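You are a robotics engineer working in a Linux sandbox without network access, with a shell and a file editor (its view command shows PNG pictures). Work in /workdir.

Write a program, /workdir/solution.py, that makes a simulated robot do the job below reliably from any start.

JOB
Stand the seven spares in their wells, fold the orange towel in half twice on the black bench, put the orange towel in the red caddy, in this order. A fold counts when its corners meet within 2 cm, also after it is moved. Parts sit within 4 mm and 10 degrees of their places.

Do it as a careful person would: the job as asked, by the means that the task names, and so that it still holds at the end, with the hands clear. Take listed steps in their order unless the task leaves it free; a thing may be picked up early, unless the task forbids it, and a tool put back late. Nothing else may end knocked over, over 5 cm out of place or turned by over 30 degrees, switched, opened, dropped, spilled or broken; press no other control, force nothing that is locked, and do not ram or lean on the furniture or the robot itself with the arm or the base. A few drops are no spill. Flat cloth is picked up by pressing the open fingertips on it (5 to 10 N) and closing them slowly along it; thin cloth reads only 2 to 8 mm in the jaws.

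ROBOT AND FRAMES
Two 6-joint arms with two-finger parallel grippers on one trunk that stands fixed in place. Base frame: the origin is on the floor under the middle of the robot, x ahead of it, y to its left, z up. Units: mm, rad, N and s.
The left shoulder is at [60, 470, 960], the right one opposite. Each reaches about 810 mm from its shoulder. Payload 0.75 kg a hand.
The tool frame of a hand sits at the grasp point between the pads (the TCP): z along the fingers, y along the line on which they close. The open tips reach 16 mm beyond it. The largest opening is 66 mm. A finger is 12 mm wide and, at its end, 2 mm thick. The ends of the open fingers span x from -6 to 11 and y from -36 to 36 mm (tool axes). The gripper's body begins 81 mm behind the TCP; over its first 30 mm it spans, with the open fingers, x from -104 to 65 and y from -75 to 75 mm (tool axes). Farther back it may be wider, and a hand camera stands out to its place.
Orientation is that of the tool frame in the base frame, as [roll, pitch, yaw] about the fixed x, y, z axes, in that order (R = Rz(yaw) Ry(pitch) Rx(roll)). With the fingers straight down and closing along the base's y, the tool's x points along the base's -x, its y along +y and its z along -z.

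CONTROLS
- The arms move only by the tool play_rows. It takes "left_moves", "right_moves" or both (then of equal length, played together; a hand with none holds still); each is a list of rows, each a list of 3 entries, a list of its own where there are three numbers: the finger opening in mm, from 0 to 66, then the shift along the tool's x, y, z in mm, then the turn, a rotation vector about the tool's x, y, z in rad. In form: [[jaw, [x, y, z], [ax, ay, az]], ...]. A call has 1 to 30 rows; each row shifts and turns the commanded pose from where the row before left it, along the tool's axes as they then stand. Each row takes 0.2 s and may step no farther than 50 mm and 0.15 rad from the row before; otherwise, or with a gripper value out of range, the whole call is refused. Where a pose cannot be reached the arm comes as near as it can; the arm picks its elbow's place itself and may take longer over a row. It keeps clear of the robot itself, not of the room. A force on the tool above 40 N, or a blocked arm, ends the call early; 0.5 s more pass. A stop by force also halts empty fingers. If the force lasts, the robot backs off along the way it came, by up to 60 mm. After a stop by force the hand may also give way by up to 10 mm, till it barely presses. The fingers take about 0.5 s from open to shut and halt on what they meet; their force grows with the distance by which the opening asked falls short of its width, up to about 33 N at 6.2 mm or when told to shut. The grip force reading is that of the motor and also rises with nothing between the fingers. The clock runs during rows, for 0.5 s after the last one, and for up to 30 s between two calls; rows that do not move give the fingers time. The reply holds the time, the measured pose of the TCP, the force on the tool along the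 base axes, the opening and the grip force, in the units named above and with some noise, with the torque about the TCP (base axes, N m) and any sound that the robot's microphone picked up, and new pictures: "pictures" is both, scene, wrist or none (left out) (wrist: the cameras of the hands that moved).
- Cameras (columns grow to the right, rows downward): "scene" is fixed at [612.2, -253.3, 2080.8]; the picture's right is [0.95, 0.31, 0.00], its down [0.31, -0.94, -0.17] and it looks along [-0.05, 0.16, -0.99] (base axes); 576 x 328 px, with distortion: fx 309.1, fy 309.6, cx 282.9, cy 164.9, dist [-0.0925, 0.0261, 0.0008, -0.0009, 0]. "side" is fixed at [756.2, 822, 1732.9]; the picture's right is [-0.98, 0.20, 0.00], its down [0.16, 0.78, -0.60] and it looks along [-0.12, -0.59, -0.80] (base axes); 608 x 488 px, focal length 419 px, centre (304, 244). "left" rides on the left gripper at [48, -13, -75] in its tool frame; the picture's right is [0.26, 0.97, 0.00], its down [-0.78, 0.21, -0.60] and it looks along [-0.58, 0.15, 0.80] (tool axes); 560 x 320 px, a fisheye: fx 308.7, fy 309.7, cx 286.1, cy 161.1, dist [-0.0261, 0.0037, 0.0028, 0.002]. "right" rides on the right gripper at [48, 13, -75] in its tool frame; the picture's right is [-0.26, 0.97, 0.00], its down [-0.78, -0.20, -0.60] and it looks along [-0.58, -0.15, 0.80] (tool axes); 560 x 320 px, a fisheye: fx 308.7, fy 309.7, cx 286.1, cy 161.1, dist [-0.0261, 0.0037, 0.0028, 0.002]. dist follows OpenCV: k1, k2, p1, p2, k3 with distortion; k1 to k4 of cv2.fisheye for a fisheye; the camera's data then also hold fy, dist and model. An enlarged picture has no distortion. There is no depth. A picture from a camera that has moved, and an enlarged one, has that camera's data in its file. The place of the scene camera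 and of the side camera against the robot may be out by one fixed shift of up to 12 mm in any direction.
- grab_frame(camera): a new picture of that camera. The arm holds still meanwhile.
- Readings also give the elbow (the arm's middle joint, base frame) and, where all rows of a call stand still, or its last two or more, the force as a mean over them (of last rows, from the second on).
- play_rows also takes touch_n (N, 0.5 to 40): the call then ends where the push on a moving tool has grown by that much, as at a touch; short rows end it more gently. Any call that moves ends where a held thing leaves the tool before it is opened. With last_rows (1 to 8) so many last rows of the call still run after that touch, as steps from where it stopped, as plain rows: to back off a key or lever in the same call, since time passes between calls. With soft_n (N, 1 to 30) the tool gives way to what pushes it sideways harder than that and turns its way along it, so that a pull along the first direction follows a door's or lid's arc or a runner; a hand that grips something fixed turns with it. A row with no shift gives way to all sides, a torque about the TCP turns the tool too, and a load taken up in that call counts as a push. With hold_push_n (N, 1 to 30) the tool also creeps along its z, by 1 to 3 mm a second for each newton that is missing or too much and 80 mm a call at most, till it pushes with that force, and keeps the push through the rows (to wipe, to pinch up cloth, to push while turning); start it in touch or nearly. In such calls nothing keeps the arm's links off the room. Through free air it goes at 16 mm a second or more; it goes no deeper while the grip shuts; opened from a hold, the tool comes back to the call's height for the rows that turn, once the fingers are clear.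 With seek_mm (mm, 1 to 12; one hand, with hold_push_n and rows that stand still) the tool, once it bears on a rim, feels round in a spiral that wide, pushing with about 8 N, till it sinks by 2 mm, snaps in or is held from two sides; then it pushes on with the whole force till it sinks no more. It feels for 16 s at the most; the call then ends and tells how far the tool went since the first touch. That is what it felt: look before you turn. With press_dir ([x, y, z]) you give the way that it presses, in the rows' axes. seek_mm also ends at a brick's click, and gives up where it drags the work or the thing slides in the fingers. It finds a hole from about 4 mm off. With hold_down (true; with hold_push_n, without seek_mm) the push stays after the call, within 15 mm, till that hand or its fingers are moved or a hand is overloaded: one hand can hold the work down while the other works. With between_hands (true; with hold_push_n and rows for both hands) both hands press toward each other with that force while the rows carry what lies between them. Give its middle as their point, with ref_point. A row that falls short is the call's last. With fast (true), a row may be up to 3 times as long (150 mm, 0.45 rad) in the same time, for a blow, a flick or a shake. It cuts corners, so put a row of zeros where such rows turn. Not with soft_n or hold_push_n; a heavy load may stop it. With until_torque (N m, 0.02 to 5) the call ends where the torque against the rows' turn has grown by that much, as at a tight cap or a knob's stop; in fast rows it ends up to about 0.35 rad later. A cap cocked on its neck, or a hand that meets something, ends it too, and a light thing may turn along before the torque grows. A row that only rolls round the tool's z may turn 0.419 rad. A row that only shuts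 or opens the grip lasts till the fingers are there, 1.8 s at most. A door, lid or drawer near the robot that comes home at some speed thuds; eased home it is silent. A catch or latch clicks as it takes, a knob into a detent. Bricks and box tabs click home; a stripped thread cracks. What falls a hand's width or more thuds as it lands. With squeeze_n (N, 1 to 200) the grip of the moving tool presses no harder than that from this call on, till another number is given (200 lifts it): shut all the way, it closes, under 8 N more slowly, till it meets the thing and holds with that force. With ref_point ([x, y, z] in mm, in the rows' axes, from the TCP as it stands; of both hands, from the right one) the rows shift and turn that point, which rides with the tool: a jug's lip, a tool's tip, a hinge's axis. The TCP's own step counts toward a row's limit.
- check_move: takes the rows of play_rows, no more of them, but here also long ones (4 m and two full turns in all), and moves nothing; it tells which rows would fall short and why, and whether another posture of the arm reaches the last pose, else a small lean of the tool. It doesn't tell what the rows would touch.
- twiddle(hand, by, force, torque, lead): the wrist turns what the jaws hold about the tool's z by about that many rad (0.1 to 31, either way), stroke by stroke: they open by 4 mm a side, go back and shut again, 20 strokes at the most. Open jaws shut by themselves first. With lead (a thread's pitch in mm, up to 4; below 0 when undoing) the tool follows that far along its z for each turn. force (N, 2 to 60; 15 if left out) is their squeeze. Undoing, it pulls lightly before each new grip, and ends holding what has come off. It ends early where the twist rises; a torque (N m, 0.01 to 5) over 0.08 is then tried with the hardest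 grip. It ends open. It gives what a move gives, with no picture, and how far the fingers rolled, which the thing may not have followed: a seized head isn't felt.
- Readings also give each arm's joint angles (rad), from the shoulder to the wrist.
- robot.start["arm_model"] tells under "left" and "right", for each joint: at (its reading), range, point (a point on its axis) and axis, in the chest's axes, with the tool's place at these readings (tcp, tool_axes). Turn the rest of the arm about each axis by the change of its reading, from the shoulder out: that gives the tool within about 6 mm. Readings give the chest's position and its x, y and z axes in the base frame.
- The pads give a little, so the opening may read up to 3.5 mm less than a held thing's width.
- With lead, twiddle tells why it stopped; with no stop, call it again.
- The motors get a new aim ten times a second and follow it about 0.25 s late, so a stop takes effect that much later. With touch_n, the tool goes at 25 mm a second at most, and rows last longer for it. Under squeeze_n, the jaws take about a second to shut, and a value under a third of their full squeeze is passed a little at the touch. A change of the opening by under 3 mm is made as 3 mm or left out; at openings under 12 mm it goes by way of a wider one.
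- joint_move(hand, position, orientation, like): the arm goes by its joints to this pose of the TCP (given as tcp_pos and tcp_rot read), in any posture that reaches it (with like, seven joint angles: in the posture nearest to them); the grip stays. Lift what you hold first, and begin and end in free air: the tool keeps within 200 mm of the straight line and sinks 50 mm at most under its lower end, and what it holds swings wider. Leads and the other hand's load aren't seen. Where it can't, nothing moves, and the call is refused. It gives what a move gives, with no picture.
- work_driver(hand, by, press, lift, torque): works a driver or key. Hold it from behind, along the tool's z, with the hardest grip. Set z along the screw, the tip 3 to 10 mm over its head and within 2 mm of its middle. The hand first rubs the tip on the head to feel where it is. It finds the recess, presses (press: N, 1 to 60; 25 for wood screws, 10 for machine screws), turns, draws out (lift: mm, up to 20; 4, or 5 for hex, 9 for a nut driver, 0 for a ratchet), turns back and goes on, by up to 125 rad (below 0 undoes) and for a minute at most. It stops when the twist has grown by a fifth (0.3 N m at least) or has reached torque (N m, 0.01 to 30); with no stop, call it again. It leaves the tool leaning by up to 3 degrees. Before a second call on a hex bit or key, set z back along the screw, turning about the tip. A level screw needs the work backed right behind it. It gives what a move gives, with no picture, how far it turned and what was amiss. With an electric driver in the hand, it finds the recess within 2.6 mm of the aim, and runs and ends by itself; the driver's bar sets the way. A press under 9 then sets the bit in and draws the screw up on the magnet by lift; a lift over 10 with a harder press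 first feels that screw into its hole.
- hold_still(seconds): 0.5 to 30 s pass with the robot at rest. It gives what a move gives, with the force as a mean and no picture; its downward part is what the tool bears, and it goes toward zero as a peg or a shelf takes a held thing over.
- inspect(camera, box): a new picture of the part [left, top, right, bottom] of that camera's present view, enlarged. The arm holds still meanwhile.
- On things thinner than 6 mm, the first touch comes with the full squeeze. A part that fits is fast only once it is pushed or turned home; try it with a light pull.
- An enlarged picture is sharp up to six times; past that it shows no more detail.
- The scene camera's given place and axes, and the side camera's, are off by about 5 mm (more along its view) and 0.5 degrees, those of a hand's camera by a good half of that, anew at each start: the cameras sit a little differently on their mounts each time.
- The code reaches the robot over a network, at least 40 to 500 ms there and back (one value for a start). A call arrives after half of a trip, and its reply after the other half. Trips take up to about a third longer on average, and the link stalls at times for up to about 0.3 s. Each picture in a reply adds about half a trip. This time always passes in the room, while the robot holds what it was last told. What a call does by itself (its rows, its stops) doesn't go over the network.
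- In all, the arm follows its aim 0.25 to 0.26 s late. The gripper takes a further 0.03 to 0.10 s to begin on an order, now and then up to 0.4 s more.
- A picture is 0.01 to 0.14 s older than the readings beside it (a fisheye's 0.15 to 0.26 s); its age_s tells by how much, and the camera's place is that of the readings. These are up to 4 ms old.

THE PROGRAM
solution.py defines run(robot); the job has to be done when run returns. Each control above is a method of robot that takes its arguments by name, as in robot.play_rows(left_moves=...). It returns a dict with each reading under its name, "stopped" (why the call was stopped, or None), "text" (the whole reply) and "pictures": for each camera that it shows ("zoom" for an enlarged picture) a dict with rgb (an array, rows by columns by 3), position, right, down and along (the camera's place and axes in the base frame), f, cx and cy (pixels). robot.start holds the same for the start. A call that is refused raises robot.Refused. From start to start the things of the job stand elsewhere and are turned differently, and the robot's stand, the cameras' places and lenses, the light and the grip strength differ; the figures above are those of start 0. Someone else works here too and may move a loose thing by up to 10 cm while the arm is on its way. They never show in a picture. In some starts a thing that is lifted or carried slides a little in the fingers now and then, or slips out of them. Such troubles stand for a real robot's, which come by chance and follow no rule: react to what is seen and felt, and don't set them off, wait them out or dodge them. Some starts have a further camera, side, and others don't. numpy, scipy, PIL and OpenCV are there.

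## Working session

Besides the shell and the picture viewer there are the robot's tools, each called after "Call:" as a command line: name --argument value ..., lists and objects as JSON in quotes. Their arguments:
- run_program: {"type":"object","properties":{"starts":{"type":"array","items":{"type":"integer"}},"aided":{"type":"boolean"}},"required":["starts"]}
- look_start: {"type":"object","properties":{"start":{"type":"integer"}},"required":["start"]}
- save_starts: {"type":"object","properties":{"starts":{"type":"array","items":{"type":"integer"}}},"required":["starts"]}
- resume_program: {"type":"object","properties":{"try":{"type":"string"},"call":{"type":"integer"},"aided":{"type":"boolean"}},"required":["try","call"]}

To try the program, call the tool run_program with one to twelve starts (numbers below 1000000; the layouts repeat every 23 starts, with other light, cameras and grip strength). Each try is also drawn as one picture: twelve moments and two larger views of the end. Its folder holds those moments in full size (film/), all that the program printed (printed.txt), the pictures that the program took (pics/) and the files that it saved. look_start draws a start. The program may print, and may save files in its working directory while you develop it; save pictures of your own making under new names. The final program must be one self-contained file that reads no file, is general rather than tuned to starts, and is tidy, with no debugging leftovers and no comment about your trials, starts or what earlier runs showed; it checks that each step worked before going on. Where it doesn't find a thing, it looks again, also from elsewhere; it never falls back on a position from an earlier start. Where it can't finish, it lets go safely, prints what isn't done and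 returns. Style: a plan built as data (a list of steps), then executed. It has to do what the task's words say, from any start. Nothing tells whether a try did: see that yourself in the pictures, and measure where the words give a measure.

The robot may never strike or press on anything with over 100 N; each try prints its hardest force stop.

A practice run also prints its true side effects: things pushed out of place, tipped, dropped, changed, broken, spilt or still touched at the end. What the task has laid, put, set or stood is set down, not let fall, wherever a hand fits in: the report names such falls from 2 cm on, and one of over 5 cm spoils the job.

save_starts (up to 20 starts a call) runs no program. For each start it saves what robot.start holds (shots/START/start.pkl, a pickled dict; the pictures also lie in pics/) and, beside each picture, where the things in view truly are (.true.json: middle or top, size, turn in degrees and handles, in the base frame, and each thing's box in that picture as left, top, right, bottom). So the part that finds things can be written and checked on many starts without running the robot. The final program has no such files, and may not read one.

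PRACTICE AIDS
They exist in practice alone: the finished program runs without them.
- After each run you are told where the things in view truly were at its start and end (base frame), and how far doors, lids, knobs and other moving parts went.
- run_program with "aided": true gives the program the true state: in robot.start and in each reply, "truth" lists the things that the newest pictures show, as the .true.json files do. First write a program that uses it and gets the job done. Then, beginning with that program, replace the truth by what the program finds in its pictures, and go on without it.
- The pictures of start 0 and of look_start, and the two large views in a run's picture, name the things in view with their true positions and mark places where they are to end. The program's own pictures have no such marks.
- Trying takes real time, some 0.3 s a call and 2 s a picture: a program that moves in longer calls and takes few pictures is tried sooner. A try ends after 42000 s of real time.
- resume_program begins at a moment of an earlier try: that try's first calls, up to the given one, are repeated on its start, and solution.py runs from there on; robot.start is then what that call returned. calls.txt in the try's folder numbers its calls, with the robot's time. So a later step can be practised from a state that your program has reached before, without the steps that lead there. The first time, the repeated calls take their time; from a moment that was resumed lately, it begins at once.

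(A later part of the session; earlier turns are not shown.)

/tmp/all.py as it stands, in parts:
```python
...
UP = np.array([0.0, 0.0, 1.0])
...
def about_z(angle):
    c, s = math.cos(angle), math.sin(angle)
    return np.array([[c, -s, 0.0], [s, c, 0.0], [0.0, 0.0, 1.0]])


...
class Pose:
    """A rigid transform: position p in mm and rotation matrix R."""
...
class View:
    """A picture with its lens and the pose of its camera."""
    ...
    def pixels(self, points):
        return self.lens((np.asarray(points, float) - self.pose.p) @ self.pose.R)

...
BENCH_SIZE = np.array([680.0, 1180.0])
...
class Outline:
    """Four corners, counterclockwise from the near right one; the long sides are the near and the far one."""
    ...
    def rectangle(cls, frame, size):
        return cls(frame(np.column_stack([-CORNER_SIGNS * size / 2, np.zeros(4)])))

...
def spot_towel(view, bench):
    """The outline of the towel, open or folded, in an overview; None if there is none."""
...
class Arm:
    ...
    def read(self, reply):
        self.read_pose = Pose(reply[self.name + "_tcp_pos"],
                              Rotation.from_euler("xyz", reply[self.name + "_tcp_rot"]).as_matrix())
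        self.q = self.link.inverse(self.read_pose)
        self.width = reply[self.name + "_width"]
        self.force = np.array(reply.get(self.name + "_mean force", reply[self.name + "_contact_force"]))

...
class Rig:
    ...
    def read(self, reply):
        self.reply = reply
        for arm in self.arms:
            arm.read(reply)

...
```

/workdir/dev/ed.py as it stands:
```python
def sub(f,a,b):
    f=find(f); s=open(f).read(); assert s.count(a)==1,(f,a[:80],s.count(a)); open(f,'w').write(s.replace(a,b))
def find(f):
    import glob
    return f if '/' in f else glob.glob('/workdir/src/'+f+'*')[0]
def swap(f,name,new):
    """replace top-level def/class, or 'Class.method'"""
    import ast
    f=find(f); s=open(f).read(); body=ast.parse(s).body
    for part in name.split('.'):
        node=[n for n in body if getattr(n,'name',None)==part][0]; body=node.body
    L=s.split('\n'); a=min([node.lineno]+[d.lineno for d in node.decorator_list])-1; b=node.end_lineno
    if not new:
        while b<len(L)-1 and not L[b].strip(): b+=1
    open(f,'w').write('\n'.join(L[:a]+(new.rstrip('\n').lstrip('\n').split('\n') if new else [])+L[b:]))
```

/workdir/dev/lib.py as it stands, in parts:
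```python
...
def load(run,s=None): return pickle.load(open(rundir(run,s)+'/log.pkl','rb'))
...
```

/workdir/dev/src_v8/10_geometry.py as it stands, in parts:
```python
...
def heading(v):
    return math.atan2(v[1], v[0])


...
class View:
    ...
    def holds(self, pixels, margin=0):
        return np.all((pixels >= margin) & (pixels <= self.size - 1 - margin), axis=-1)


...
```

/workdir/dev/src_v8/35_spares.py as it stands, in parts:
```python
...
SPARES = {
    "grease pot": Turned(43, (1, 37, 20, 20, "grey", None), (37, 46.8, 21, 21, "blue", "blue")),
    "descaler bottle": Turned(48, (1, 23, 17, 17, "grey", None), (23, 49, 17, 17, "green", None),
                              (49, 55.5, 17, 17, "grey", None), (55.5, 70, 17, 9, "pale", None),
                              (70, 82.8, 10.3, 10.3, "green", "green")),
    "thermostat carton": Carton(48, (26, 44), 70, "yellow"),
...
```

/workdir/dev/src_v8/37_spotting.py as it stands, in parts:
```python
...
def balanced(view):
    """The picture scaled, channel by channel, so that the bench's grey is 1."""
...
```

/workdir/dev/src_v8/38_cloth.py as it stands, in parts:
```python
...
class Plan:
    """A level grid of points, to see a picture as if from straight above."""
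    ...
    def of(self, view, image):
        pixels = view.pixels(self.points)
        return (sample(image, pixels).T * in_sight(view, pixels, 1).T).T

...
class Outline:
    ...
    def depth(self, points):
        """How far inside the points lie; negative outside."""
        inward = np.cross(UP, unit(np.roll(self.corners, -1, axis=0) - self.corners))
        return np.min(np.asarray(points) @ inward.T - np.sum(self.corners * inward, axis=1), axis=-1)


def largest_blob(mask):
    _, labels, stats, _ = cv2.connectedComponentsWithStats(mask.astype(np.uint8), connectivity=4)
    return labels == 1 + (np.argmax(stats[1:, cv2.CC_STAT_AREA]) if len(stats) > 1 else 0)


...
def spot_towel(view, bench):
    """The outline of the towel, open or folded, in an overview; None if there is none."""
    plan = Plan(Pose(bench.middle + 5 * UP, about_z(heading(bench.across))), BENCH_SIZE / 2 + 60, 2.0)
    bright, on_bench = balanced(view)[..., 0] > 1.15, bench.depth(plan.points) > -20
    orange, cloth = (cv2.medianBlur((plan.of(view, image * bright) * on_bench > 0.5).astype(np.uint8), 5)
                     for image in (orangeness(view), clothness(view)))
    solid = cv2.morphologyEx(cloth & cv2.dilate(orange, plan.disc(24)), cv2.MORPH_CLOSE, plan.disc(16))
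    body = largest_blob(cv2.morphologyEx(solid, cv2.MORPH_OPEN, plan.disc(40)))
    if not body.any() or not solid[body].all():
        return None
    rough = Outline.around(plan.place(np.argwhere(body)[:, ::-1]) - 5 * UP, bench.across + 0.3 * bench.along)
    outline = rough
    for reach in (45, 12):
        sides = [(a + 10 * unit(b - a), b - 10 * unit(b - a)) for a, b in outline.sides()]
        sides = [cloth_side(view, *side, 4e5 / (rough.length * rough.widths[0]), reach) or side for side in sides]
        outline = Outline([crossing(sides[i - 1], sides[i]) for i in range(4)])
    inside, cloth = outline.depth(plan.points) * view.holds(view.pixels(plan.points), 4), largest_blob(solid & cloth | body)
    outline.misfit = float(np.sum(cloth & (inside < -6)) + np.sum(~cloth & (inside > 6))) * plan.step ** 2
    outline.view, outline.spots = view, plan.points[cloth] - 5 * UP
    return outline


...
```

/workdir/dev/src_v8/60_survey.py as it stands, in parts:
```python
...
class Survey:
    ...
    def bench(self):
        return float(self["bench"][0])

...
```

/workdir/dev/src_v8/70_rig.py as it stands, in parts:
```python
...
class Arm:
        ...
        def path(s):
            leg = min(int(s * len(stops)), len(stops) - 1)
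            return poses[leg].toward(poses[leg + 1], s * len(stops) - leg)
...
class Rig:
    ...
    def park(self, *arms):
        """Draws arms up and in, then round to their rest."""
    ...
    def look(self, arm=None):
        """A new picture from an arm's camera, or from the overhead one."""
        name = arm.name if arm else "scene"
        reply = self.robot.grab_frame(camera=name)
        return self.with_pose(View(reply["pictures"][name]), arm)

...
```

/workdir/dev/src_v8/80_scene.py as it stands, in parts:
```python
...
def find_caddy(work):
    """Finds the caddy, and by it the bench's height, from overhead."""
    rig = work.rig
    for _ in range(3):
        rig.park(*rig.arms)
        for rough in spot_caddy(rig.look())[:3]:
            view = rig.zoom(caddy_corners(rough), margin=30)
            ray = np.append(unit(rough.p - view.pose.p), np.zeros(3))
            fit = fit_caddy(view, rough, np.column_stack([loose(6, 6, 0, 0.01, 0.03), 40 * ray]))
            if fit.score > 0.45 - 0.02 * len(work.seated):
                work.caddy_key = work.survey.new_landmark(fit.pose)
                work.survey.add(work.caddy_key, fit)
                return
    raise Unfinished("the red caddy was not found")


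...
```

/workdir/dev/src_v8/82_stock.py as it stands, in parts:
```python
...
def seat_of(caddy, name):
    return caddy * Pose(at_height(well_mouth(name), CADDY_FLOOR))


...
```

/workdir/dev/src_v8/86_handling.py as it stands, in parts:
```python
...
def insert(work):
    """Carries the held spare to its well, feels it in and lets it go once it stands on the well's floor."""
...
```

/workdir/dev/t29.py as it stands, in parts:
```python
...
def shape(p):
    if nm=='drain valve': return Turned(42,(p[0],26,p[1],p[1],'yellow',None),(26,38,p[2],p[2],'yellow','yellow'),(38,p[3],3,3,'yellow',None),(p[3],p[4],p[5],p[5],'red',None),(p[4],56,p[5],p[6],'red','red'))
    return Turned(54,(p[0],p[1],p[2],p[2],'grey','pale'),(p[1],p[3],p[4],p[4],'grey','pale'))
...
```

```bash
cd /workdir; cat src/10_geometry.py | sed -n 95,175p; cat dev/x_base.py; cat runs/173_start344/pics/655_zoom.json; grep -n "RACK_EDGE\|CADDY_HALF =\|RACK_TOP" src/*.py | head -20
```

```text
    def lens(self, local):
        """Pixels of points given in the camera's axes."""
        x, y, z = np.moveaxis(np.asarray(local, float), -1, 0)
        k = self.dist
        if self.model == "fisheye":
            r = np.hypot(x, y) + 1e-9
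            angle = np.arctan2(r, z)
            a2 = np.minimum(angle, 1.6) ** 2
            scale = angle * (1 + a2 * (k[0] + a2 * (k[1] + a2 * (k[2] + a2 * k[3])))) / r
            u, v = x * scale, y * scale
        else:
            z = np.maximum(z, 1e-3)
            u, v = x / z, y / z
            if self.model:
                r2 = np.minimum(u * u + v * v, 4.0)
                scale = 1 + r2 * (k[0] + r2 * (k[1] + r2 * k[4]))
                u, v = (u * scale + 2 * k[2] * u * v + k[3] * (r2 + 2 * u * u),
                        v * scale + k[2] * (r2 + 2 * v * v) + 2 * k[3] * u * v)
        return np.stack([u, v], -1) * self.focal + self.centre

    def pixels(self, points):
        return self.lens((np.asarray(points, float) - self.pose.p) @ self.pose.R)

    def rays(self, pixels):
        flat = ((np.asarray(pixels, float) - self.centre) / self.focal).reshape(-1, 1, 2)
        if self.model == "fisheye":
            flat = cv2.fisheye.undistortPoints(flat, np.eye(3), self.dist[:4])
        elif self.model:
            flat = cv2.undistortPoints(flat, np.eye(3), self.dist)
        local = np.column_stack([flat.reshape(-1, 2), np.ones(len(flat))])
        return unit(local @ self.pose.R.T).reshape(np.shape(pixels)[:-1] + (3,))

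    def on_plane(self, pixels, z):
        """Where the rays through these pixels meet the level plane at height z."""
        rays = self.rays(pixels)
        return self.pose.p + rays * ((z - self.pose.p[2]) / rays[..., 2:])

    def holds(self, pixels, margin=0):
        return np.all((pixels >= margin) & (pixels <= self.size - 1 - margin), axis=-1)


def per_view(function):
    """Keeps with a picture what the function makes of it."""
    @functools.wraps(function)
    def remembered(view, *arguments):
        key = (function.__name__, *arguments)
        if key not in view.known:
            view.known[key] = function(view, *arguments)
        return view.known[key]
    return remembered


def stitched(views):
    """One picture out of several enlarged ones from a camera that stands still."""
    whole = copy.copy(views[0])
    whole.focal = np.mean([view.focal for view in views], axis=0)
    corners = np.array([(corner - view.centre) / view.focal for view in views for corner in (0, view.size - 1)])
    whole.centre = -corners.min(axis=0) * whole.focal
    whole.size = np.ceil(np.ptp(corners, axis=0) * whole.focal).astype(int)
    total = np.zeros((*whole.size[::-1], 4), np.float32)
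    for view in views:
        scale = whole.focal / view.focal
        weight = np.outer(*[np.minimum(np.arange(n), np.arange(n)[::-1]) for n in view.size[::-1]]) ** 2.0
        layer = np.dstack([view.rgb * weight[..., None], weight]).astype(np.float32)
        total += cv2.warpAffine(layer, np.column_stack([np.diag(scale), whole.centre - scale * view.centre]),
                                tuple(whole.size.tolist()))
    covered = total[..., 3:] > 0
    whole.rgb = np.where(covered, total[..., :3] / np.maximum(total[..., 3:], 1e-9), 0).round().astype(np.uint8)
    whole.hidden = cv2.dilate((~covered).astype(np.uint8), np.ones((13, 13)))
    return whole


def sample(image, pixels):
    """Bilinear samples of an image at a 2-D array of pixels."""
    pixels = np.asarray(pixels, np.float32)
    return cv2.remap(image, pixels[..., 0], pixels[..., 1], cv2.INTER_LINEAR, borderMode=cv2.BORDER_REPLICATE)


import pickle, time, os
LOG=[]
class Rec:
    def __init__(s,robot):
        s.r=robot; s.start=robot.start; s.last=robot.start; s.Refused=robot.Refused
        LOG.append(('start',{},s.strip(robot.start)))
    def strip(s,d):
        o=dict(d); o['pictures']={c:{k:(cv2.imencode('.png',v[...,::-1])[1] if k=='rgb' else v) for k,v in p.items()} for c,p in (d.get('pictures') or {}).items()}
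        return o
    def __getattr__(s,n):
        f=getattr(s.r,n)
        def g(**k):
            t=time.time(); d=f(**k); o=s.strip(d); o['wall']=time.time()-t; LOG.append((n,k,o))
            if 'left_tcp_pos' in d: s.last=d
            return d
        return g
def save(): pickle.dump(LOG,open('log.pkl','wb'))
def tag(**k): LOG[-1][2].update(k)
def rpose(d,h): return Pose(d[h+'_tcp_pos'],Rotation.from_euler('xyz',d[h+'_tcp_rot']).as_matrix())
def xtool(yaw,tilt=0,side=0):
    return about_z(yaw)@turn([side,0,0])@turn([0,-tilt,0])@np.diag([-1.,1,-1])
def xrows(a,b,jaw,step=40,astep=0.12):
    w=turn_of(a.R.T@b.R)
    n=int(max(1,np.ceil(length(b.p-a.p)/step),np.ceil(length(w)/astep)))
    out=[];R=a.R
    for i in range(n):
        out.append([float(jaw),(R.T@(b.p-a.p)/n).tolist(),(w/n).tolist()]); R=R@turn(w/n)
    return out
class X:
    def __init__(s,r,h): s.r=r; s.h=h; s.c=rpose(r.last,h); s.jaw=66
    def go(s,T,still=2,step=40,**k):
        rows=xrows(s.c,T,s.jaw,step)+[[s.jaw,[0,0,0],[0,0,0]]]*still
        while len(rows)>30: s.r.play_rows(**{s.h+'_moves':rows[:30]}); rows=rows[30:]
        d=s.r.play_rows(**{s.h+'_moves':rows},**k); s.c=T; tag(cmd=(s.h,T.p,T.R)); return d
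    def jm(s,T):
        d=s.r.joint_move(hand=s.h,position=T.p.tolist(),orientation=Rotation.from_matrix(T.R).as_euler('xyz').tolist()); s.c=T; tag(cmd=(s.h,T.p,T.R)); return d
def xzoom(r,cam,view,P,rad):
    px=view.pixels(np.array(P,float)); h=rad*view.focal[0]/length(np.array(P)-view.pose.p)
    b=[px[0]-h,px[1]-h,px[0]+h,px[1]+h]
    b=[int(round(np.clip(v,0,m))) for v,m in zip(b,list(view.size)*2)]
    try: return r.inspect(camera=cam,box=b)
    except r.Refused as e: print('refused',b,e)
def truths(d): return {t['name']+('T' if 'top' in t else ''):t for t in d.get('truth',[])}
import warnings; warnings.filterwarnings("ignore",message="Gimbal")
def fmt(a):
    if isinstance(a,Pose): return fmt(a.p)+fmt(np.degrees(Rotation.from_matrix(a.R).as_euler('xyz')))
    if isinstance(a,(float,np.floating)): return '%.2f'%a
    if isinstance(a,np.ndarray): return np.array2string(a,precision=1,suppress_small=True,max_line_width=200).replace('\n','')
    if isinstance(a,(list,tuple)): return '('+' '.join(fmt(x) for x in a)+')'
    return str(a)
def note(*a):
    n=sum(1 for x in LOG if x[0] not in('start','check_move'))
    NOTES.append('[%d] '%n+' '.join(fmt(x) for x in a))
NOTES=[]
def save():
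    pickle.dump(LOG,open('log.pkl','wb')); open('notes.txt','w').write('\n'.join(NOTES)+'\n')
TN={'grease pot':'grease pot','descaler bottle':'small descaler bottle','thermostat carton':'yellow thermostat carton','drain valve':'drain valve','anode rod':'anode rod','sealant stick':'sealant stick','lamp carton':'blue lamp carton'}
def tspare(T,n):
    t=T[TN[n]]; return Pose(t['centre'][:2]+[t['foot_top_z'][0]],about_z(np.radians(t['yaw']+90)))
_wp=Rig.with_pose
def _wp2(self,view,arm):
    v=_wp(self,view,arm); tag(vpose=(v.pose.p,v.pose.R),arm=arm and arm.name,tool=arm and (arm.pose.p,arm.pose.R),width=arm and arm.width,bench=self.survey.bench if 'bench' in self.survey.blocks else None); return v
Rig.with_pose=_wp2
import types,io
class _P(pickle.Pickler):
    def persistent_id(s,o):
        if isinstance(o,Rec): return 'ROBOT'
        if isinstance(o,(type,types.FunctionType)) and globals().get(o.__name__) is o: return o.__name__
def ncalls(): return BASE[0]+sum(1 for x in LOG if x[0] not in('start','check_move'))
BASE=[0]
def checkpoint(w,label=''):
    n=ncalls()
    with open(f'ck{n}.pkl','wb') as f: _P(f).dump(w)
    note('CHECKPOINT',n,label)
def restore(r,run,n):
    class U(pickle.Unpickler):
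        def persistent_load(s,i): return r if i=='ROBOT' else globals()[i]
    w=U(open(f'/workdir/runs/{run}/ck{n}.pkl','rb')).load(); BASE[0]=n
    for k,v in vars(Workplace(types.SimpleNamespace(start=start_of(run)))).items(): vars(w).setdefault(k,v)
    return w
def start_of(run):
    d=dict(pickle.load(open('/workdir/shots/0/start.pkl','rb'))); return d
def note(*a): NOTES.append('[%d] '%ncalls()+' '.join(fmt(x) for x in a))
def show(w,p,rad=100):
    if globals().get('SHOW') and 'side' in w.rig.lenses: xzoom(w.rig.robot,'side',w.rig.lenses['side'],p,rad); tag(what='show')
_ft=find_towel
def find_towel(w):
    v=_ft(w); globals().get('SHOW')==2 and tag(what='show'); t=truths(LOG[-1][2]).get('orange towel')
    if t and (t['lies_open']<.94 or len(w.seated)==7):
        c=np.array(t['own_corners']); note('TRUE',(c-[0,0,w.bench]).astype(int).tolist(),t['lies_open'],'gaps',[round(length((c[i]-c[j])[:2])) for i,j in((0,1),(2,3),(1,2),(0,3),(0,2),(1,3))])
    return v
def peek(w,arm,rad=70):
    if globals().get('SHOW'):
        show(w,arm.pose(UP*16),rad); tr(w,arm); w.rig.look(arm); tag(what='show')
def tr(w,arm=None):
    t=truths(LOG[-1][2]).get('orange towel')
    if t and arm: note('true in tool',arm.pose.inverse()(t['own_corners']).round().astype(int).tolist(),arm.width)
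    elif t:
        c=np.array(t['own_corners']); note('true',(c-[0,0,w.bench]).astype(int).tolist(),t['lies_open'],'gaps',[round(length((c[i]-c[j])[:2])) for i,j in((0,1),(2,3),(1,2),(0,3),(0,2),(1,3))])
def variant(*V):
    f='/workdir/dev/counter'; i=int(open(f).read()); open(f,'w').write(str(i+1)); globals().update(V[i%len(V)]); note('VARIANT',V[i%len(V)])
def by_clock(table):
    """pick the run dir whose checkpoint matches the resumed state"""
    def f(robot):
        import glob
        for d in sorted(glob.glob('/workdir/runs/%s_*'%table[0])):
            for l in open(d+'/notes.txt').read().split('STEP ')[table[1]:table[1]+1]:
                m=re.search(r'CHECKPOINT (\d+)',l)
                if m and d.endswith('start%d'%table[2][int(open('/workdir/dev/counter').read())%len(table[2])]):
                    i=int(open('/workdir/dev/counter').read()); open('/workdir/dev/counter','w').write(str(i+1))
                    note('RESUMED',d,m[1]); return os.path.basename(d),int(m[1]),table[1]
    return f

_ss=sight_spare
def sight_spare(work,arm,name,reach):
    pose=work.spares[name]; best=_ss(work,arm,name,reach)
    tag(what="sight", name=name, fit=best and (best.pose.p, best.pose.R))
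    note("sight", name, best and (best.likeness, best.share, work.spares[name].minus(pose) * [1, 1, 1, 57, 57, 57]))
    return best
def match(*cands):
    """cands: (run dir, call, plan index); picks the one whose checkpoint has the resumed state's readings"""
    def f(robot):
        def miss(c):
            w=restore(Rec(robot),c[0],c[1]); LOG.pop(); return abs(w.rig.reply['clock']-robot.start['clock'])
        c=min(cands,key=miss); print('RESUMED',c,round(miss(c))); return c
    return f
{"position": [683.2, 505.2, 2016.1], "right": [-0.7562, 0.6543, 0.0], "down": [0.629, 0.727, -0.2755], "along": [-0.1803, -0.2083, -0.9613], "f": 1224.5, "cx": 701.7, "cy": 520.9, "age_s": 0.022}src/30_caddy.py:4:CADDY_HALF = np.array([170.0, 150.0])
src/30_caddy.py:5:CADDY_FLOOR, RACK_TOP, CADDY_RIM, RIM_RADIUS = 4.0, 25.0, 30.0, 1.25
src/30_caddy.py:6:RACK_EDGE, WELL_ROW, WELL_DEPTH = 75.0, 110.5, RACK_TOP - CADDY_FLOOR
src/30_caddy.py:20:    return np.array([WELLS[name][0], WELL_ROW, RACK_TOP])
src/30_caddy.py:34:    edges.append(line_edge([-158, RACK_EDGE, RACK_TOP], [158, RACK_EDGE, RACK_TOP], 8))
src/30_caddy.py:43:        by_rack = points[:, 1] > RACK_EDGE + 6
src/30_caddy.py:63:                ends = [np.minimum(c * (CADDY_HALF - gap), [np.inf, RACK_EDGE - 30]) for c in (a, b)]
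src/30_caddy.py:65:        for y, z, weight in ((RACK_EDGE + gap, RACK_TOP, -1.0),
src/30_caddy.py:66:                             (RACK_EDGE - gap, CADDY_FLOOR if eye[1] < RACK_EDGE else RACK_TOP, 1.0)):
src/80_scene.py:139:        target = work.caddy([0, 60 - 7 * len(views), RACK_TOP])
src/82_stock.py:15:    in_caddy = np.where((local[..., 1] > RACK_EDGE) & ~in_well, RACK_TOP, CADDY_FLOOR)
src/84_hops.py:11:    rack = [(x, y, RACK_TOP) for x in np.arange(-165, 166, 7.5) for y in np.arange(RACK_EDGE, CADDY_HALF[1], 7.5)]
src/90_towel.py:238:    return bool(np.all((corners > -CADDY_HALF - 4) & (corners < [CADDY_HALF[0] + 4, RACK_EDGE + 4])))
src/90_towel.py:331:    aside = at_height(folding_place(work) - middle, 0) * (work.caddy.inverse()(middle)[1] > RACK_EDGE - 40)
```

```bash
cd /workdir; cat src/70_rig.py
```

```text
# ---------------------------------------------------------------- moving and looking

HANDS = ("left", "right")
OPEN = 66.0
FINGERS_DOWN = np.diag([-1.0, 1.0, -1.0])


class Unfinished(Exception):
    """A step can't be completed."""


class Mishap(Exception):
    """A move went otherwise than planned; the step may be tried again after a new look."""


def hand_axes(facing, lean=(0.0, 0.0, 0.0)):
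    """Fingers down with the camera looking along the heading facing, then leaned so that the tips swing along lean."""
    return turn(np.cross(lean, UP)) @ about_z(facing) @ FINGERS_DOWN


class Arm:
    """One arm's state. Poses are true ones, save aim, which is the pose last commanded."""

    def __init__(self, name, link, survey):
        self.name, self.link, self.survey = name, link, survey
        self.jaw, self.aim, self.trim = OPEN, None, np.zeros(6)
        self.least_width = None  # the opening under which what it holds is lost
        self.sag = np.array([0.011, 0.055, 0.009])
        self.doubt = np.diag([0, 0, 0, 0, 0, 0, 0.003, 0.015, 0.002]) ** 2

    def read(self, reply):
        self.read_pose = Pose(reply[self.name + "_tcp_pos"],
                              Rotation.from_euler("xyz", reply[self.name + "_tcp_rot"]).as_matrix())
        self.q = self.link.inverse(self.read_pose)
        self.width = reply[self.name + "_width"]
        self.force = np.array(reply.get(self.name + "_mean force", reply[self.name + "_contact_force"]))

    @property
    def offsets(self):
        return self.survey["joints", self.name]

    @property
    def pose(self):
        return self.link.forward(self.q + self.offsets).shifted(self.survey["base", self.name])

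    def joints_for(self, pose):
        """What the joints read when the tool truly stands at this pose."""
        return self.link.inverse(pose.shifted(-self.survey["base", self.name])) - self.offsets

    def loads(self, q):
        """How far each of the sag's terms lets the joints hang below their command."""
        loads = np.zeros((6, 3))
        loads[1, :2] = 1.0, length((self.link.chain(q)[1][4] - self.link.shoulder)[:2]) / 1000 - 0.4
        loads[2, 2] = math.sin(q[1] + q[2])
        return loads

    def stiction(self, q):
        """By how much each joint trails its command, in rad; the shoulder's friction grows with its load."""
        return np.array([4, max(11 + 30 * self.loads(q)[1, 1], 6), 5, 1.5, 1.5, 3.5]) / 1000

    def droop(self, q):
        return self.loads(q) @ self.sag

    def command(self, pose):
        q = self.joints_for(pose)
        return q - self.droop(q)

    @property
    def goal(self):
        """The true pose that the present command asks for."""
        q = self.link.inverse(self.aim) - self.trim
        return self.link.forward(q + self.droop(q) + self.offsets).shifted(self.survey["base", self.name])

    def row(self, q, jaw):
        """The row that takes the command to these joint angles and this opening; None keeps either as it is."""
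        step = np.zeros(6) if q is None else (self.aim.inverse() * self.link.forward(q)).minus(Pose())
        step /= max(1, length(step[:3]) / 49, length(step[3:]) / 0.145)
        self.aim = self.aim * Pose().nudged(step)
        if jaw is not None:
            self.jaw, self.least_width = float(np.clip(jaw, 0, OPEN)), None
        return [self.jaw, np.round(step[:3], 4).tolist(), np.round(step[3:], 6).tolist()]

    def forget_aim(self):
        """Guesses the command from the readings, after the robot has changed it by itself."""
        self.aim, self.trim = self.link.forward(self.q - self.droop(self.q)), np.zeros(6)
        self.doubt = block_diag(np.diag([12, 12, 12, 0.025, 0.025, 0.025]) ** 2, self.doubt[6:, 6:])

    def forget_depth(self, way):
        """Guesses from the readings how far the robot has moved the command along this way in order to press."""
        self.aim = self.aim.shifted(way * ((self.pose.p - self.goal.p) @ way))
        self.doubt[:3, :3] += np.outer(way, way) * 8 ** 2 + np.eye(3)

    def learn_aim(self):
        """With the hand at rest in free air, corrects the command and the sag by the readings."""
        q = self.link.inverse(self.aim) - self.trim
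        jacobian = self.link.jacobian(q)
        slope = np.column_stack([np.eye(6), jacobian @ self.loads(q)])
        noise = jacobian * (0.004 + 0.5 * (self.stiction(q) - np.abs(self.trim)))
        gain = self.doubt @ slope.T @ np.linalg.inv(slope @ self.doubt @ slope.T + noise @ noise.T)
        step = gain @ jacobian @ (self.q - q - self.droop(q))
        self.aim, self.sag = self.aim.nudged(step[:6]), self.sag + step[6:]
        self.doubt = self.doubt - gain @ slope @ self.doubt

    def bearing_down(self, force):
        """The options under which the hand keeps pushing straight down."""
        return {"hold_push_n": force, "press_dir": (-self.aim.R[2]).tolist()}

    def ease(self, *poses):
        return min(self.link.ease(pose) for pose in poses)

    def radius(self, points):
        return np.linalg.norm((np.asarray(points) - self.link.shoulder)[..., :2], axis=-1)

    def outward(self, point):
        return unit(at_height(np.asarray(point) - self.link.shoulder, 0))

    def polar(self, pose):
        """A pose as bearing, radius and height round the waist, with the hand's lean and spin against that bearing."""
        away = pose.p - self.link.shoulder
        R = about_z(-heading(away)) @ pose.R
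        axis = np.cross(-UP, R[:, 2])
        swing = unit(axis) * math.atan2(length(axis), -R[2, 2])
        return np.array([heading(away), length(away[:2]), pose.p[2], swing[0], swing[1],
                         heading(-(turn(-swing) @ R)[:, 0])])

    def from_polar(self, polar):
        bearing, radius, z, swing_x, swing_y, spin = polar
        return Pose(at_height(self.link.shoulder + radius * level(bearing), z),
                    about_z(bearing) @ turn([swing_x, swing_y, 0]) @ about_z(spin) @ FINGERS_DOWN)

    def line_to(self, *stops):
        poses = [self.goal, *stops]

        def path(s):
            leg = min(int(s * len(stops)), len(stops) - 1)
            return poses[leg].toward(poses[leg + 1], s * len(stops) - leg)
        return path

    def swing_to(self, *stops):
        polars = np.array([self.polar(pose) for pose in (self.goal, *stops)])
        return lambda s: self.from_polar([np.interp(s * len(stops), range(len(polars)), part) for part in polars.T])

    def raised(self, pose, by):
        """The pose lifted, and drawn in as far as the arm's reach asks."""
        pose = pose.shifted(UP * by)
        wrist = pose.p - self.link.hand * pose.R[:, 2] - self.link.shoulder
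        excess = length(wrist[:2]) - math.sqrt((self.link.span - 10) ** 2 - wrist[2] ** 2)
        return pose.shifted(-max(excess, 0) * unit(at_height(wrist, 0)))

    def rest_pose(self):
        """Folded over the robot's own stand, out of the overhead camera's way."""
        return self.from_polar([-math.copysign(1.45, self.link.shoulder[1]), 230, self.link.shoulder[2] + 70, 0, 0, 0])


class Rig:
    """The robot's controls, in calibrated terms."""

    def __init__(self, robot):
        self.robot, start = robot, robot.start
        links = {hand: Linkage(start["arm_model"][hand], start["chest position"]) for hand in HANDS}
        self.survey = Survey(links)
        self.arms = [Arm(hand, links[hand], self.survey) for hand in HANDS]
        self.lenses = {name: View(picture) for name, picture in start["pictures"].items()}
        self.read(start)
        for arm in self.arms:
            arm.forget_aim()
            arm.mount = arm.read_pose.inverse() * self.lenses[arm.name].pose

    def read(self, reply):
        self.reply = reply
        for arm in self.arms:
            arm.read(reply)

    def play(self, commands, jaws=None, **options):
        """Plays lists of joint commands, one list per arm, with a list of openings for all."""
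        first, count = 0, len(next(iter(commands.values())))
        jaws = [None] * count if jaws is None else jaws
        while first < count:
            part = slice(first, first + 30)
            moves = {arm.name + "_moves": list(map(arm.row, joints[part], jaws[part])) for arm, joints in commands.items()}
            self.read(self.robot.play_rows(**moves, **options))
            stopped = self.reply["stopped"]
            if "hold_push_n" not in options and any(length(arm.goal.p - arm.pose.p) > 50 for arm in commands):
                stopped = stopped or "the arm did not follow"
            if stopped:
                note("STOPPED", stopped[:90], [arm.width for arm in commands])
            for arm in commands:
                if stopped or "out of reach" in self.reply["text"]:
                    arm.forget_aim()
                elif "hold_push_n" in options:
                    arm.forget_depth(arm.aim.R @ options.get("press_dir", UP))
            for arm in commands:
                if arm.least_width and arm.width < arm.least_width:
                    arm.least_width = None
                    raise Mishap(f"the {arm.name} hand lost its hold")
            if stopped and "held thing" not in stopped:
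                raise Mishap(stopped)
            first += int(re.search(r"row (\d+)", stopped + " row 30")[1]) if stopped else 30

    def follow(self, paths, speed=200.0, rest=1, touching=False, **options):
        """Moves arms together along paths, each a function from 0..1 to true poses, easing in and out."""
        marks = np.linspace(0, 1, 41)
        cost = np.full(40, 1e-6)
        for path in paths.values():
            poses = [path(s) for s in marks]
            steps = np.array([b.minus(a) for a, b in zip(poses, poses[1:])])
            cost = np.maximum.reduce([cost, np.linalg.norm(steps[:, :3], axis=1) / (0.2 * speed),
                                      np.linalg.norm(steps[:, 3:], axis=1) / min(0.125, speed / 1000)])
        total = np.append(0, np.cumsum(cost))
        count = int(math.ceil(total[-1])) + 2
        pace = np.minimum(1, np.minimum(np.arange(count) + 1, count - np.arange(count)) / 3)
        stations = np.interp(np.cumsum(pace) / pace.sum() * total[-1], total, marks)
        commands = {}
        for arm, path in paths.items():
            before, commands[arm] = arm.command(path(0)), []
            for s in stations:
                q = arm.command(path(s))
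                slack = arm.stiction(q)
                arm.trim, before = np.clip(arm.trim + 300 * slack * (q - before), -slack, slack), q
                commands[arm].append(q + arm.trim)
            commands[arm] += commands[arm][-1:] * rest
        self.play(commands, **options)
        if not touching:
            for arm in paths:
                arm.learn_aim()

    def line(self, arm, pose, speed=120.0, **options):
        self.follow({arm: arm.line_to(pose)}, speed, **options)

    def lines(self, routes, speed=90.0, **options):
        self.follow({arm: arm.line_to(*poses) for arm, poses in routes.items()}, speed, **options)

    def swing(self, arm, pose, speed=210.0, **options):
        self.follow({arm: arm.swing_to(pose)}, speed, **options)

    def settle(self, goals, within=1.5, tries=4):
        """Corrects the commands till each arm stands at its goal."""
        for _ in range(tries):
            errors = {arm: goal.minus(arm.pose) for arm, goal in goals.items()}
            paths = {arm: arm.line_to(arm.goal.nudged(0.8 * error)) for arm, error in errors.items()
                     if length(error * [1, 1, 0.5, 40, 40, 40]) > within}
            if not paths:
                return
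            self.follow(paths, 60.0)

    def grip(self, arms, jaw, rows=3, **options):
        self.play({arm: [None] * rows for arm in arms}, [jaw] * rows, **options)

    def press(self, arm, force, rows):
        """Lets the hand creep straight down till it pushes with this force."""
        self.play({arm: [None] * rows}, **arm.bearing_down(force))

    def park(self, *arms):
        """Draws arms up and in, then round to their rest."""
        paths = {}
        for arm in arms:
            rest = arm.rest_pose()
            if length(arm.pose.p - rest.p) > 40:
                paths[arm] = arm.swing_to(arm.from_polar([arm.polar(arm.goal)[0], *arm.polar(rest)[1:]]), rest)
        if paths:
            self.follow(paths, 210.0, rest=0)

    def calibrated(self, view, arm):
        """Gives a picture its camera's true pose and, for a hand's camera, the fingers' shade."""
        view.source = (arm.name, arm.q, arm.mount) if arm else ("scene", None, self.lenses["scene"].pose)
        self.survey.refresh(view)
        if arm:
            view.hidden = finger_shade(view, arm.pose.inverse() * view.pose, arm.width, 2.5)
        return view

    def look(self, arm=None):
        """A new picture from an arm's camera, or from the overhead one."""
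        name = arm.name if arm else "scene"
        reply = self.robot.grab_frame(camera=name)
        return self.with_pose(View(reply["pictures"][name]), arm)

    def with_pose(self, view, arm):
        if arm:
            arm.q = arm.link.inverse(view.pose * arm.mount.inverse())
        return self.calibrated(view, arm)

    def enlarged(self, middle, half, arm=None):
        name = arm.name if arm else "scene"
        size = self.lenses[name].size
        middle = np.clip(middle, 0, size)
        box = np.concatenate([np.maximum(middle - half, 0), np.minimum(middle + half, size)])
        reply = self.robot.inspect(camera=name, box=[int(round(v)) for v in box])
        return self.with_pose(View(reply["pictures"]["zoom"]), arm)

    def lens(self, arm=None):
        """A camera's whole view from where it now stands, to reckon with; its picture is an old one."""
        return self.calibrated(copy.copy(self.lenses[arm.name if arm else "scene"]), arm)

    def zoom(self, points, arm=None, margin=15.0):
        """An enlarged picture that takes in these points."""
        wide = self.lens(arm)
        pixels = wide.pixels(np.atleast_2d(points))
        pad = margin * wide.focal[0] / length(np.mean(np.atleast_2d(points), axis=0) - wide.pose.p)
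        half = np.maximum(np.ptp(pixels, axis=0) / 2 + pad, wide.size / 12)
        return self.enlarged((pixels.min(axis=0) + pixels.max(axis=0)) / 2, half, arm)

    def overview(self, points):
        """A sharp overhead picture of these points, stitched from enlarged tiles."""
        wide = self.lens()
        pixels = np.clip(wide.pixels(points), 0, wide.size)
        half, rim = wide.size / [12, 8.6], 5
        counts = np.ceil((np.ptp(pixels, axis=0) + 1) / (2 * (half - rim)))
        low = (pixels.min(axis=0) + pixels.max(axis=0)) / 2 - counts * (half - rim)
        tiles = np.unique((pixels - low) // (2 * (half - rim)), axis=0)
        return stitched([self.enlarged(low + (2 * tile + 1) * (half - rim), half) for tile in tiles])
```

```bash
cd /workdir; cat src/*.py > /tmp/all.py; cat > dev/t120.py <<'E'
import json,sys,glob
src=''.join(open(f).read() for f in sorted(glob.glob('/workdir/src/*.py')))
note=tag=show=peek=lambda *a,**k:0
exec(src)
def pic(p):
    d=json.load(open(p+'.json')); d['rgb']=cv2.imread(p+'.png')[...,::-1].copy(); return View(d)
if __name__=='__main__':
    top=Outline.rectangle(Pose([649,-23,735],about_z(math.radians(1))),BENCH_SIZE)
    ims=[]
    for n in ('654_scene','655_zoom'):
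        v=pic('/workdir/runs/173_start344/pics/'+n)
        o=spot_towel(v,top); print(o.corners.round(),o.length,o.widths,o.misfit)
        im=v.rgb[...,::-1].copy()
        for p in v.pixels(o.spots+5*UP)[::3]: cv2.circle(im,tuple(map(int,p)),0,(255,0,0))
        cv2.polylines(im,[v.pixels(o.corners).astype(np.int32)],True,(0,255,0)); ims.append(im[:326,:576])
    cv2.imwrite('/workdir/view/a.png',np.hstack(ims))
E
python3 dev/t120.py
```

```text
[[ 630. -467.  735.]
 [ 600. -317.  735.]
 [ 403. -366.  735.]
 [ 440. -514.  735.]] 199.57092881308205 [152.30482483 152.30482483] 4404.0
[[ 630. -465.  735.]
 [ 604. -339.  735.]
 [ 411. -377.  735.]
 [ 442. -503.  735.]] 194.43559568939352 [128.52146958 129.29180039] 2652.0
```

View /workdir/view/a.png

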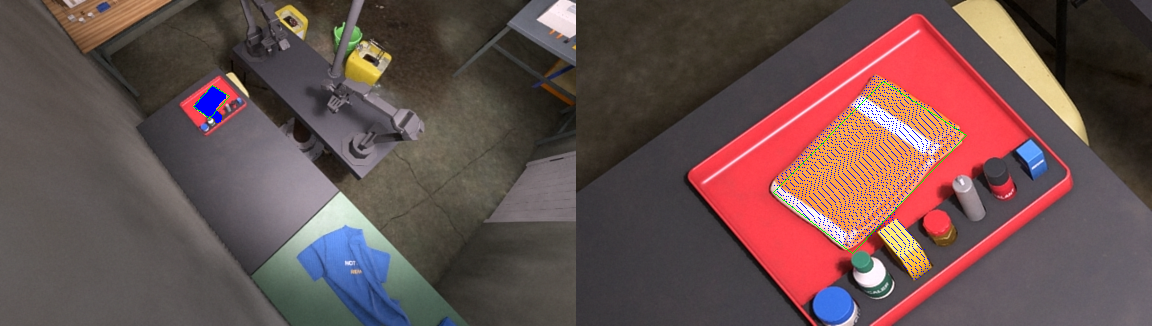

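```bash
cd /workdir; cat src/00_head.py; sed -n 1,60p src/84_hops.py; grep -n "spot_towel\|cKDTree\|KDTree" src/*.py dev/*.py | head -20; sed -n 1,60p src/35_spares.py
```

```text
"""Stands seven spares in their wells, folds the towel in half twice and puts it in the caddy.

The steps are listed in PLAN, at the end of this file. Units are mm, rad and N, in the robot's base frame.
"""
import collections
import contextlib
import copy
import functools
import itertools
import math
import re

import cv2
import numpy as np
from scipy import ndimage
from scipy.linalg import block_diag
from scipy.optimize import linear_sum_assignment
from scipy.spatial.transform import Rotation

# ---------------------------------------------------------------- planning how to carry a spare

FINGER_GAP = 8.0
LEAST_EASE = -0.06  # a pose this close to the arm's limits is a last resort
STAND = np.array([130.0, 145.0, -122.0])  # the front, side and top of the robot's stand, from a shoulder
Hop = collections.namedtuple("Hop", "cost arm name grasp start goal")


def obstacles(work, but=None):
    """Points on the caddy and on the spares."""
    rack = [(x, y, RACK_TOP) for x in np.arange(-165, 166, 7.5) for y in np.arange(RACK_EDGE, CADDY_HALF[1], 7.5)]
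    corners = np.column_stack([CORNER_SIGNS * CADDY_HALF, np.full(4, CADDY_RIM)])
    rim = [line_edge(corners[i - 1], corners[i], 6)[0] for i in range(4)]
    things = [pose(SPARES[name].spots[0]) for name, pose in work.spares.items() if name != but]
    return np.concatenate([work.caddy(np.concatenate([rack, *rim]))] + things)


def stand_gap(arm, points):
    """How far these points stay from the robot's stand, on this arm's side."""
    return np.max((points - arm.link.shoulder) * [1, np.sign(arm.link.shoulder[1]), 1] - STAND, axis=1).min()


def clearance(work, arm, tool, boxes, points):
    """How far a hand at this pose stays from the points, the bench, the towel's wrinkles and the robot's stand."""
    corners = tool(box_corners(boxes))
    near = np.all((points > corners.min(axis=0) - 25) & (points < corners.max(axis=0) + 25), axis=1)
    height = corners[:, 2].min() - work.bench
    if height < 30 and work.towel.depth(corners[corners[:, 2] < work.bench + height + 5]).max() > -10:
        height = max(height - 10, min(height - 5, -2))
    return min(box_gap(boxes, tool.inverse()(points[near])), stand_gap(arm, corners), height + 3)


def width_in(shape, grasp):
    """How wide the spare is where the fingers pass it."""
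    if not shape.round:
        return 2 * float(np.abs(grasp.R[:2, 1]) @ shape.half)
    return 2 * max(max(band[2:4]) for band in shape.bands if band[1] > grasp.p[2] - 17)


def jaw_for(shape, grasp):
    return min(OPEN, width_in(shape, grasp) + 2 * FINGER_GAP)


def awkwardness(work, arm, tool, boxes, points):
    """The cost of working at this pose; infinite where the arm can't take it or the hand doesn't fit."""
    if abs(tool.R[2, 1]) > 0.3 or tool.R[2, 2] > -0.1 or arm.ease(tool) < LEAST_EASE:
        return np.inf
    ease, spin = arm.ease(tool, arm.raised(tool, 90)), arm.polar(tool)[5]
    room = clearance(work, arm, tool, boxes, points) if ease >= LEAST_EASE and abs(spin) < 2.4 else 0
    lean = math.acos(min(-tool.R[2, 2], 1)) + 2 * abs(tool.R[2, 1])
    strain = 10 * max(0.12 - ease, 0) + (5 - 300 * ease) * (ease < 0)
    return np.inf if room < 1 else strain + 0.2 * spin ** 2 + 8 / min(room, 20) + lean * (1.5 * lean + 0.5)


def twins(shape, pose, any_turn=False):
    """The poses, turned about its own axis, in which a spare looks the same."""
    count = 24 if shape.round or any_turn else 4 if shape.half[0] == shape.half[1] else 2
    return [pose * Pose(R=about_z(2 * math.pi * i / count)) for i in range(count)]


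src/38_cloth.py:133:def spot_towel(view, bench):
src/80_scene.py:80:        rough = spot_towel(rig.look(), work.top)
src/80_scene.py:82:            work.towel = spot_towel(rig.zoom(rough.corners, margin=60), work.top) or rough
dev/final_v1.py:854:def spot_towel(view, bench):
dev/final_v1.py:1508:        rough = spot_towel(rig.look(), work.top)
dev/final_v1.py:1511:            work.towel = towel = spot_towel(view, work.top) or rough
dev/final_v2.py:874:def spot_towel(view, bench):
dev/final_v2.py:1528:        rough = spot_towel(rig.look(), work.top)
dev/final_v2.py:1531:            work.towel = towel = spot_towel(view, work.top) or rough
dev/final_v3.py:874:def spot_towel(view, bench):
dev/final_v3.py:1531:        rough = spot_towel(rig.look(), work.top)
dev/final_v3.py:1534:            work.towel = towel = spot_towel(view, work.top) or rough
dev/final_v4.py:875:def spot_towel(view, bench):
dev/final_v4.py:1538:        rough = spot_towel(rig.look(), work.top)
dev/final_v4.py:1541:            work.towel = towel = spot_towel(view, work.top) or rough
dev/final_v8.py:879:def spot_towel(view, bench):
dev/final_v8.py:1552:        rough = spot_towel(rig.look(), work.top)
dev/final_v8.py:1554:            work.towel = spot_towel(rig.zoom(rough.corners, margin=60), work.top) or rough
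dev/h7.py:5:    view=rawview(88,277,n); bench=Outline(top.corners*[1,1,0]+[0,0,c.p[2]+dz]); outline=spot_towel(view,bench)
dev/t120.py:12:        o=spot_towel(v,top); print(o.corners.round(),o.length,o.widths,o.misfit)
# ---------------------------------------------------------------- the spares
# A spare's axes: origin in the middle of its foot, z toward its top.

COLOURS = ("blue", "green", "red", "yellow", "pale", "grey")


class Shape:
    """A spare's looks: edges to fit, and surface spots with their colours."""

    clearness = 1.0  # how much of its edges a picture shows
    buried = -1.0  # the height up to which a well hides it

    def in_well(self):
        shape = copy.copy(self)
        shape.buried = WELL_DEPTH + 1
        return shape

    def middle(self, pose):
        return pose(UP * self.height / 2)

    def top(self, pose):
        return float(pose(self.spots[0])[:, 2].max())

    def rests(self, stances):
        """Its poses on a level surface in these stances, turned every way that looks different."""
        poses = []
        for stance in stances:
            period = self.period(stance)
            count = max(1, int(round(period / math.radians(10 if stance == "lying" else 15))))
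            poses += [Pose(R=about_z(period * i / count)) * pose for pose in self.stances[stance] for i in range(count)]
        return poses

    def facing(self, points, eye):
        """Which surface points the shape itself doesn't hide from the eye."""
        ray = points[:, None] + unit(eye - points)[:, None] * np.array([1, 2, 4, 7, 10, 14, 19, 25, 33, 44.0])[:, None]
        return ~self.inside(ray).any(axis=1) & (points[:, 2] > self.buried)

    def edges(self, eye):
        points, tangents = joined([self.creases] + self.flanks(eye))
        shown = self.facing(points, eye)
        return (points[shown], tangents[shown]) if shown.any() else (points, tangents)

    def patches(self, eye):
        """The spots in sight, their normals, their colours and their shares of the outline's area."""
        points, areas, colours = self.spots
        share = np.maximum(np.sum(areas * unit(eye - points), axis=1), 0) * self.facing(points, eye)
        shown = share > 0
        return points[shown], unit(areas[shown]), colours[shown], share[shown] / share.sum()

    def lying(self, roll, lift):
        return Pose([-self.height / 2, 0, lift], turn([0, math.pi / 2, 0]) @ about_z(roll))


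class Turned(Shape):
    """A round spare. Each band is (low z, high z, low radius, high radius, colour of its side, colour of its top)."""

    round = True

    def __init__(self, grip_height, *bands, clearness=1.0):
        self.bands, self.grip_height, self.clearness = bands, grip_height, clearness
```

```bash
cd /workdir; python3 - <<'E'
import sys; sys.path.insert(0,'dev')
from ed import *
sub('38','''def spot_towel(view, bench):
    """The outline of the towel, open or folded, in an overview; None if there is none."""
    plan = Plan(Pose(bench.middle + 5 * UP, about_z(heading(bench.across))), BENCH_SIZE / 2 + 60, 2.0)
    bright, on_bench = balanced(view)[..., 0] > 1.15, bench.depth(plan.points) > -20
''','''def spot_towel(view, bench, things):
    """The outline of the towel, open or folded, in an overview with other things, each a set of points; None if there is none."""
    plan = Plan(Pose(bench.middle + 5 * UP, about_z(heading(bench.across))), BENCH_SIZE / 2 + 60, 2.0)
    bright, covered = balanced(view)[..., 0] > 1.15, np.zeros(view.rgb.shape[:2], np.float32)
    for points in things:
        cv2.fillConvexPoly(covered, cv2.convexHull(view.pixels(points).round().astype(np.int32)), 1)
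    on_bench = (bench.depth(plan.points) > -20) & (plan.of(view, covered) < 0.5)
''')
sub('38','''    inside, cloth = outline.depth(plan.points) * view.holds(view.pixels(plan.points), 4), largest_blob(solid & cloth | body)
''','''    inside = outline.depth(plan.points) * view.holds(view.pixels(plan.points), 4) * on_bench
    cloth = largest_blob(solid & cloth | body)
''')
sub('80','''    rig = work.rig
    for _ in range(3):
        rig.park(*rig.arms)
        work.top =''','''    rig, spares = work.rig, [work.spares[name](SPARES[name].spots[0]) for name in work.seated]
    for _ in range(3):
        rig.park(*rig.arms)
        work.top =''')
sub('80','spot_towel(rig.look(), work.top)','spot_towel(rig.look(), work.top, spares)')
sub('80','margin=60), work.top) or','margin=60), work.top, spares) or')
s=open('dev/t120.py').read()
s=s.replace("o=spot_towel(v,top);","cad=Pose([519,-383,735],about_z(0.0)); o=spot_towel(v,top,[seat_of(cad,n)(SPARES[n].spots[0]) for n in SPARES]);")
open('dev/t120.py','w').write(s)
E
python3 dev/t120.py; grep -n "seated" src/*.py
```

```text
[[ 630. -467.  735.]
 [ 602. -325.  735.]
 [ 405. -374.  735.]
 [ 440. -514.  735.]] 199.43971633134225 [144.50971985 144.50971985] 424.0
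[[ 629. -465.  735.]
 [ 605. -339.  735.]
 [ 411. -377.  735.]
 [ 442. -503.  735.]] 194.42061862965426 [128.41443166 129.3129424 ] 452.0
src/80_scene.py:11:        self.spares, self.seated = {}, set()
src/80_scene.py:51:            if fit.score > 0.45 - 0.02 * len(work.seated):
src/80_scene.py:76:    rig, spares = work.rig, [work.spares[name](SPARES[name].spots[0]) for name in work.seated]
src/80_scene.py:92:    good = fit.score > 0.45 - 0.02 * len(work.seated) and fit.share > 0.12 and fit.strain < 6
src/82_stock.py:126:    work.spares.update({name: seat_of(work.caddy, name) for name in work.seated})
src/82_stock.py:127:    expected = {name: SPARES[name].middle(pose) for name, pose in work.spares.items() if name not in work.seated}
src/86_handling.py:244:    for other in work.seated - {name}:
src/86_handling.py:253:        work.seated.add(name)
src/86_handling.py:256:        work.seated.discard(name)
src/86_handling.py:285:        if name in work.seated:
src/86_handling.py:294:        queue = [other for other in sorted(apart, key=apart.get) if apart[other] < 150 and other not in work.seated]
src/86_handling.py:314:        raise Mishap(f"the {' and the '.join(amiss)} had to be seated again")
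```

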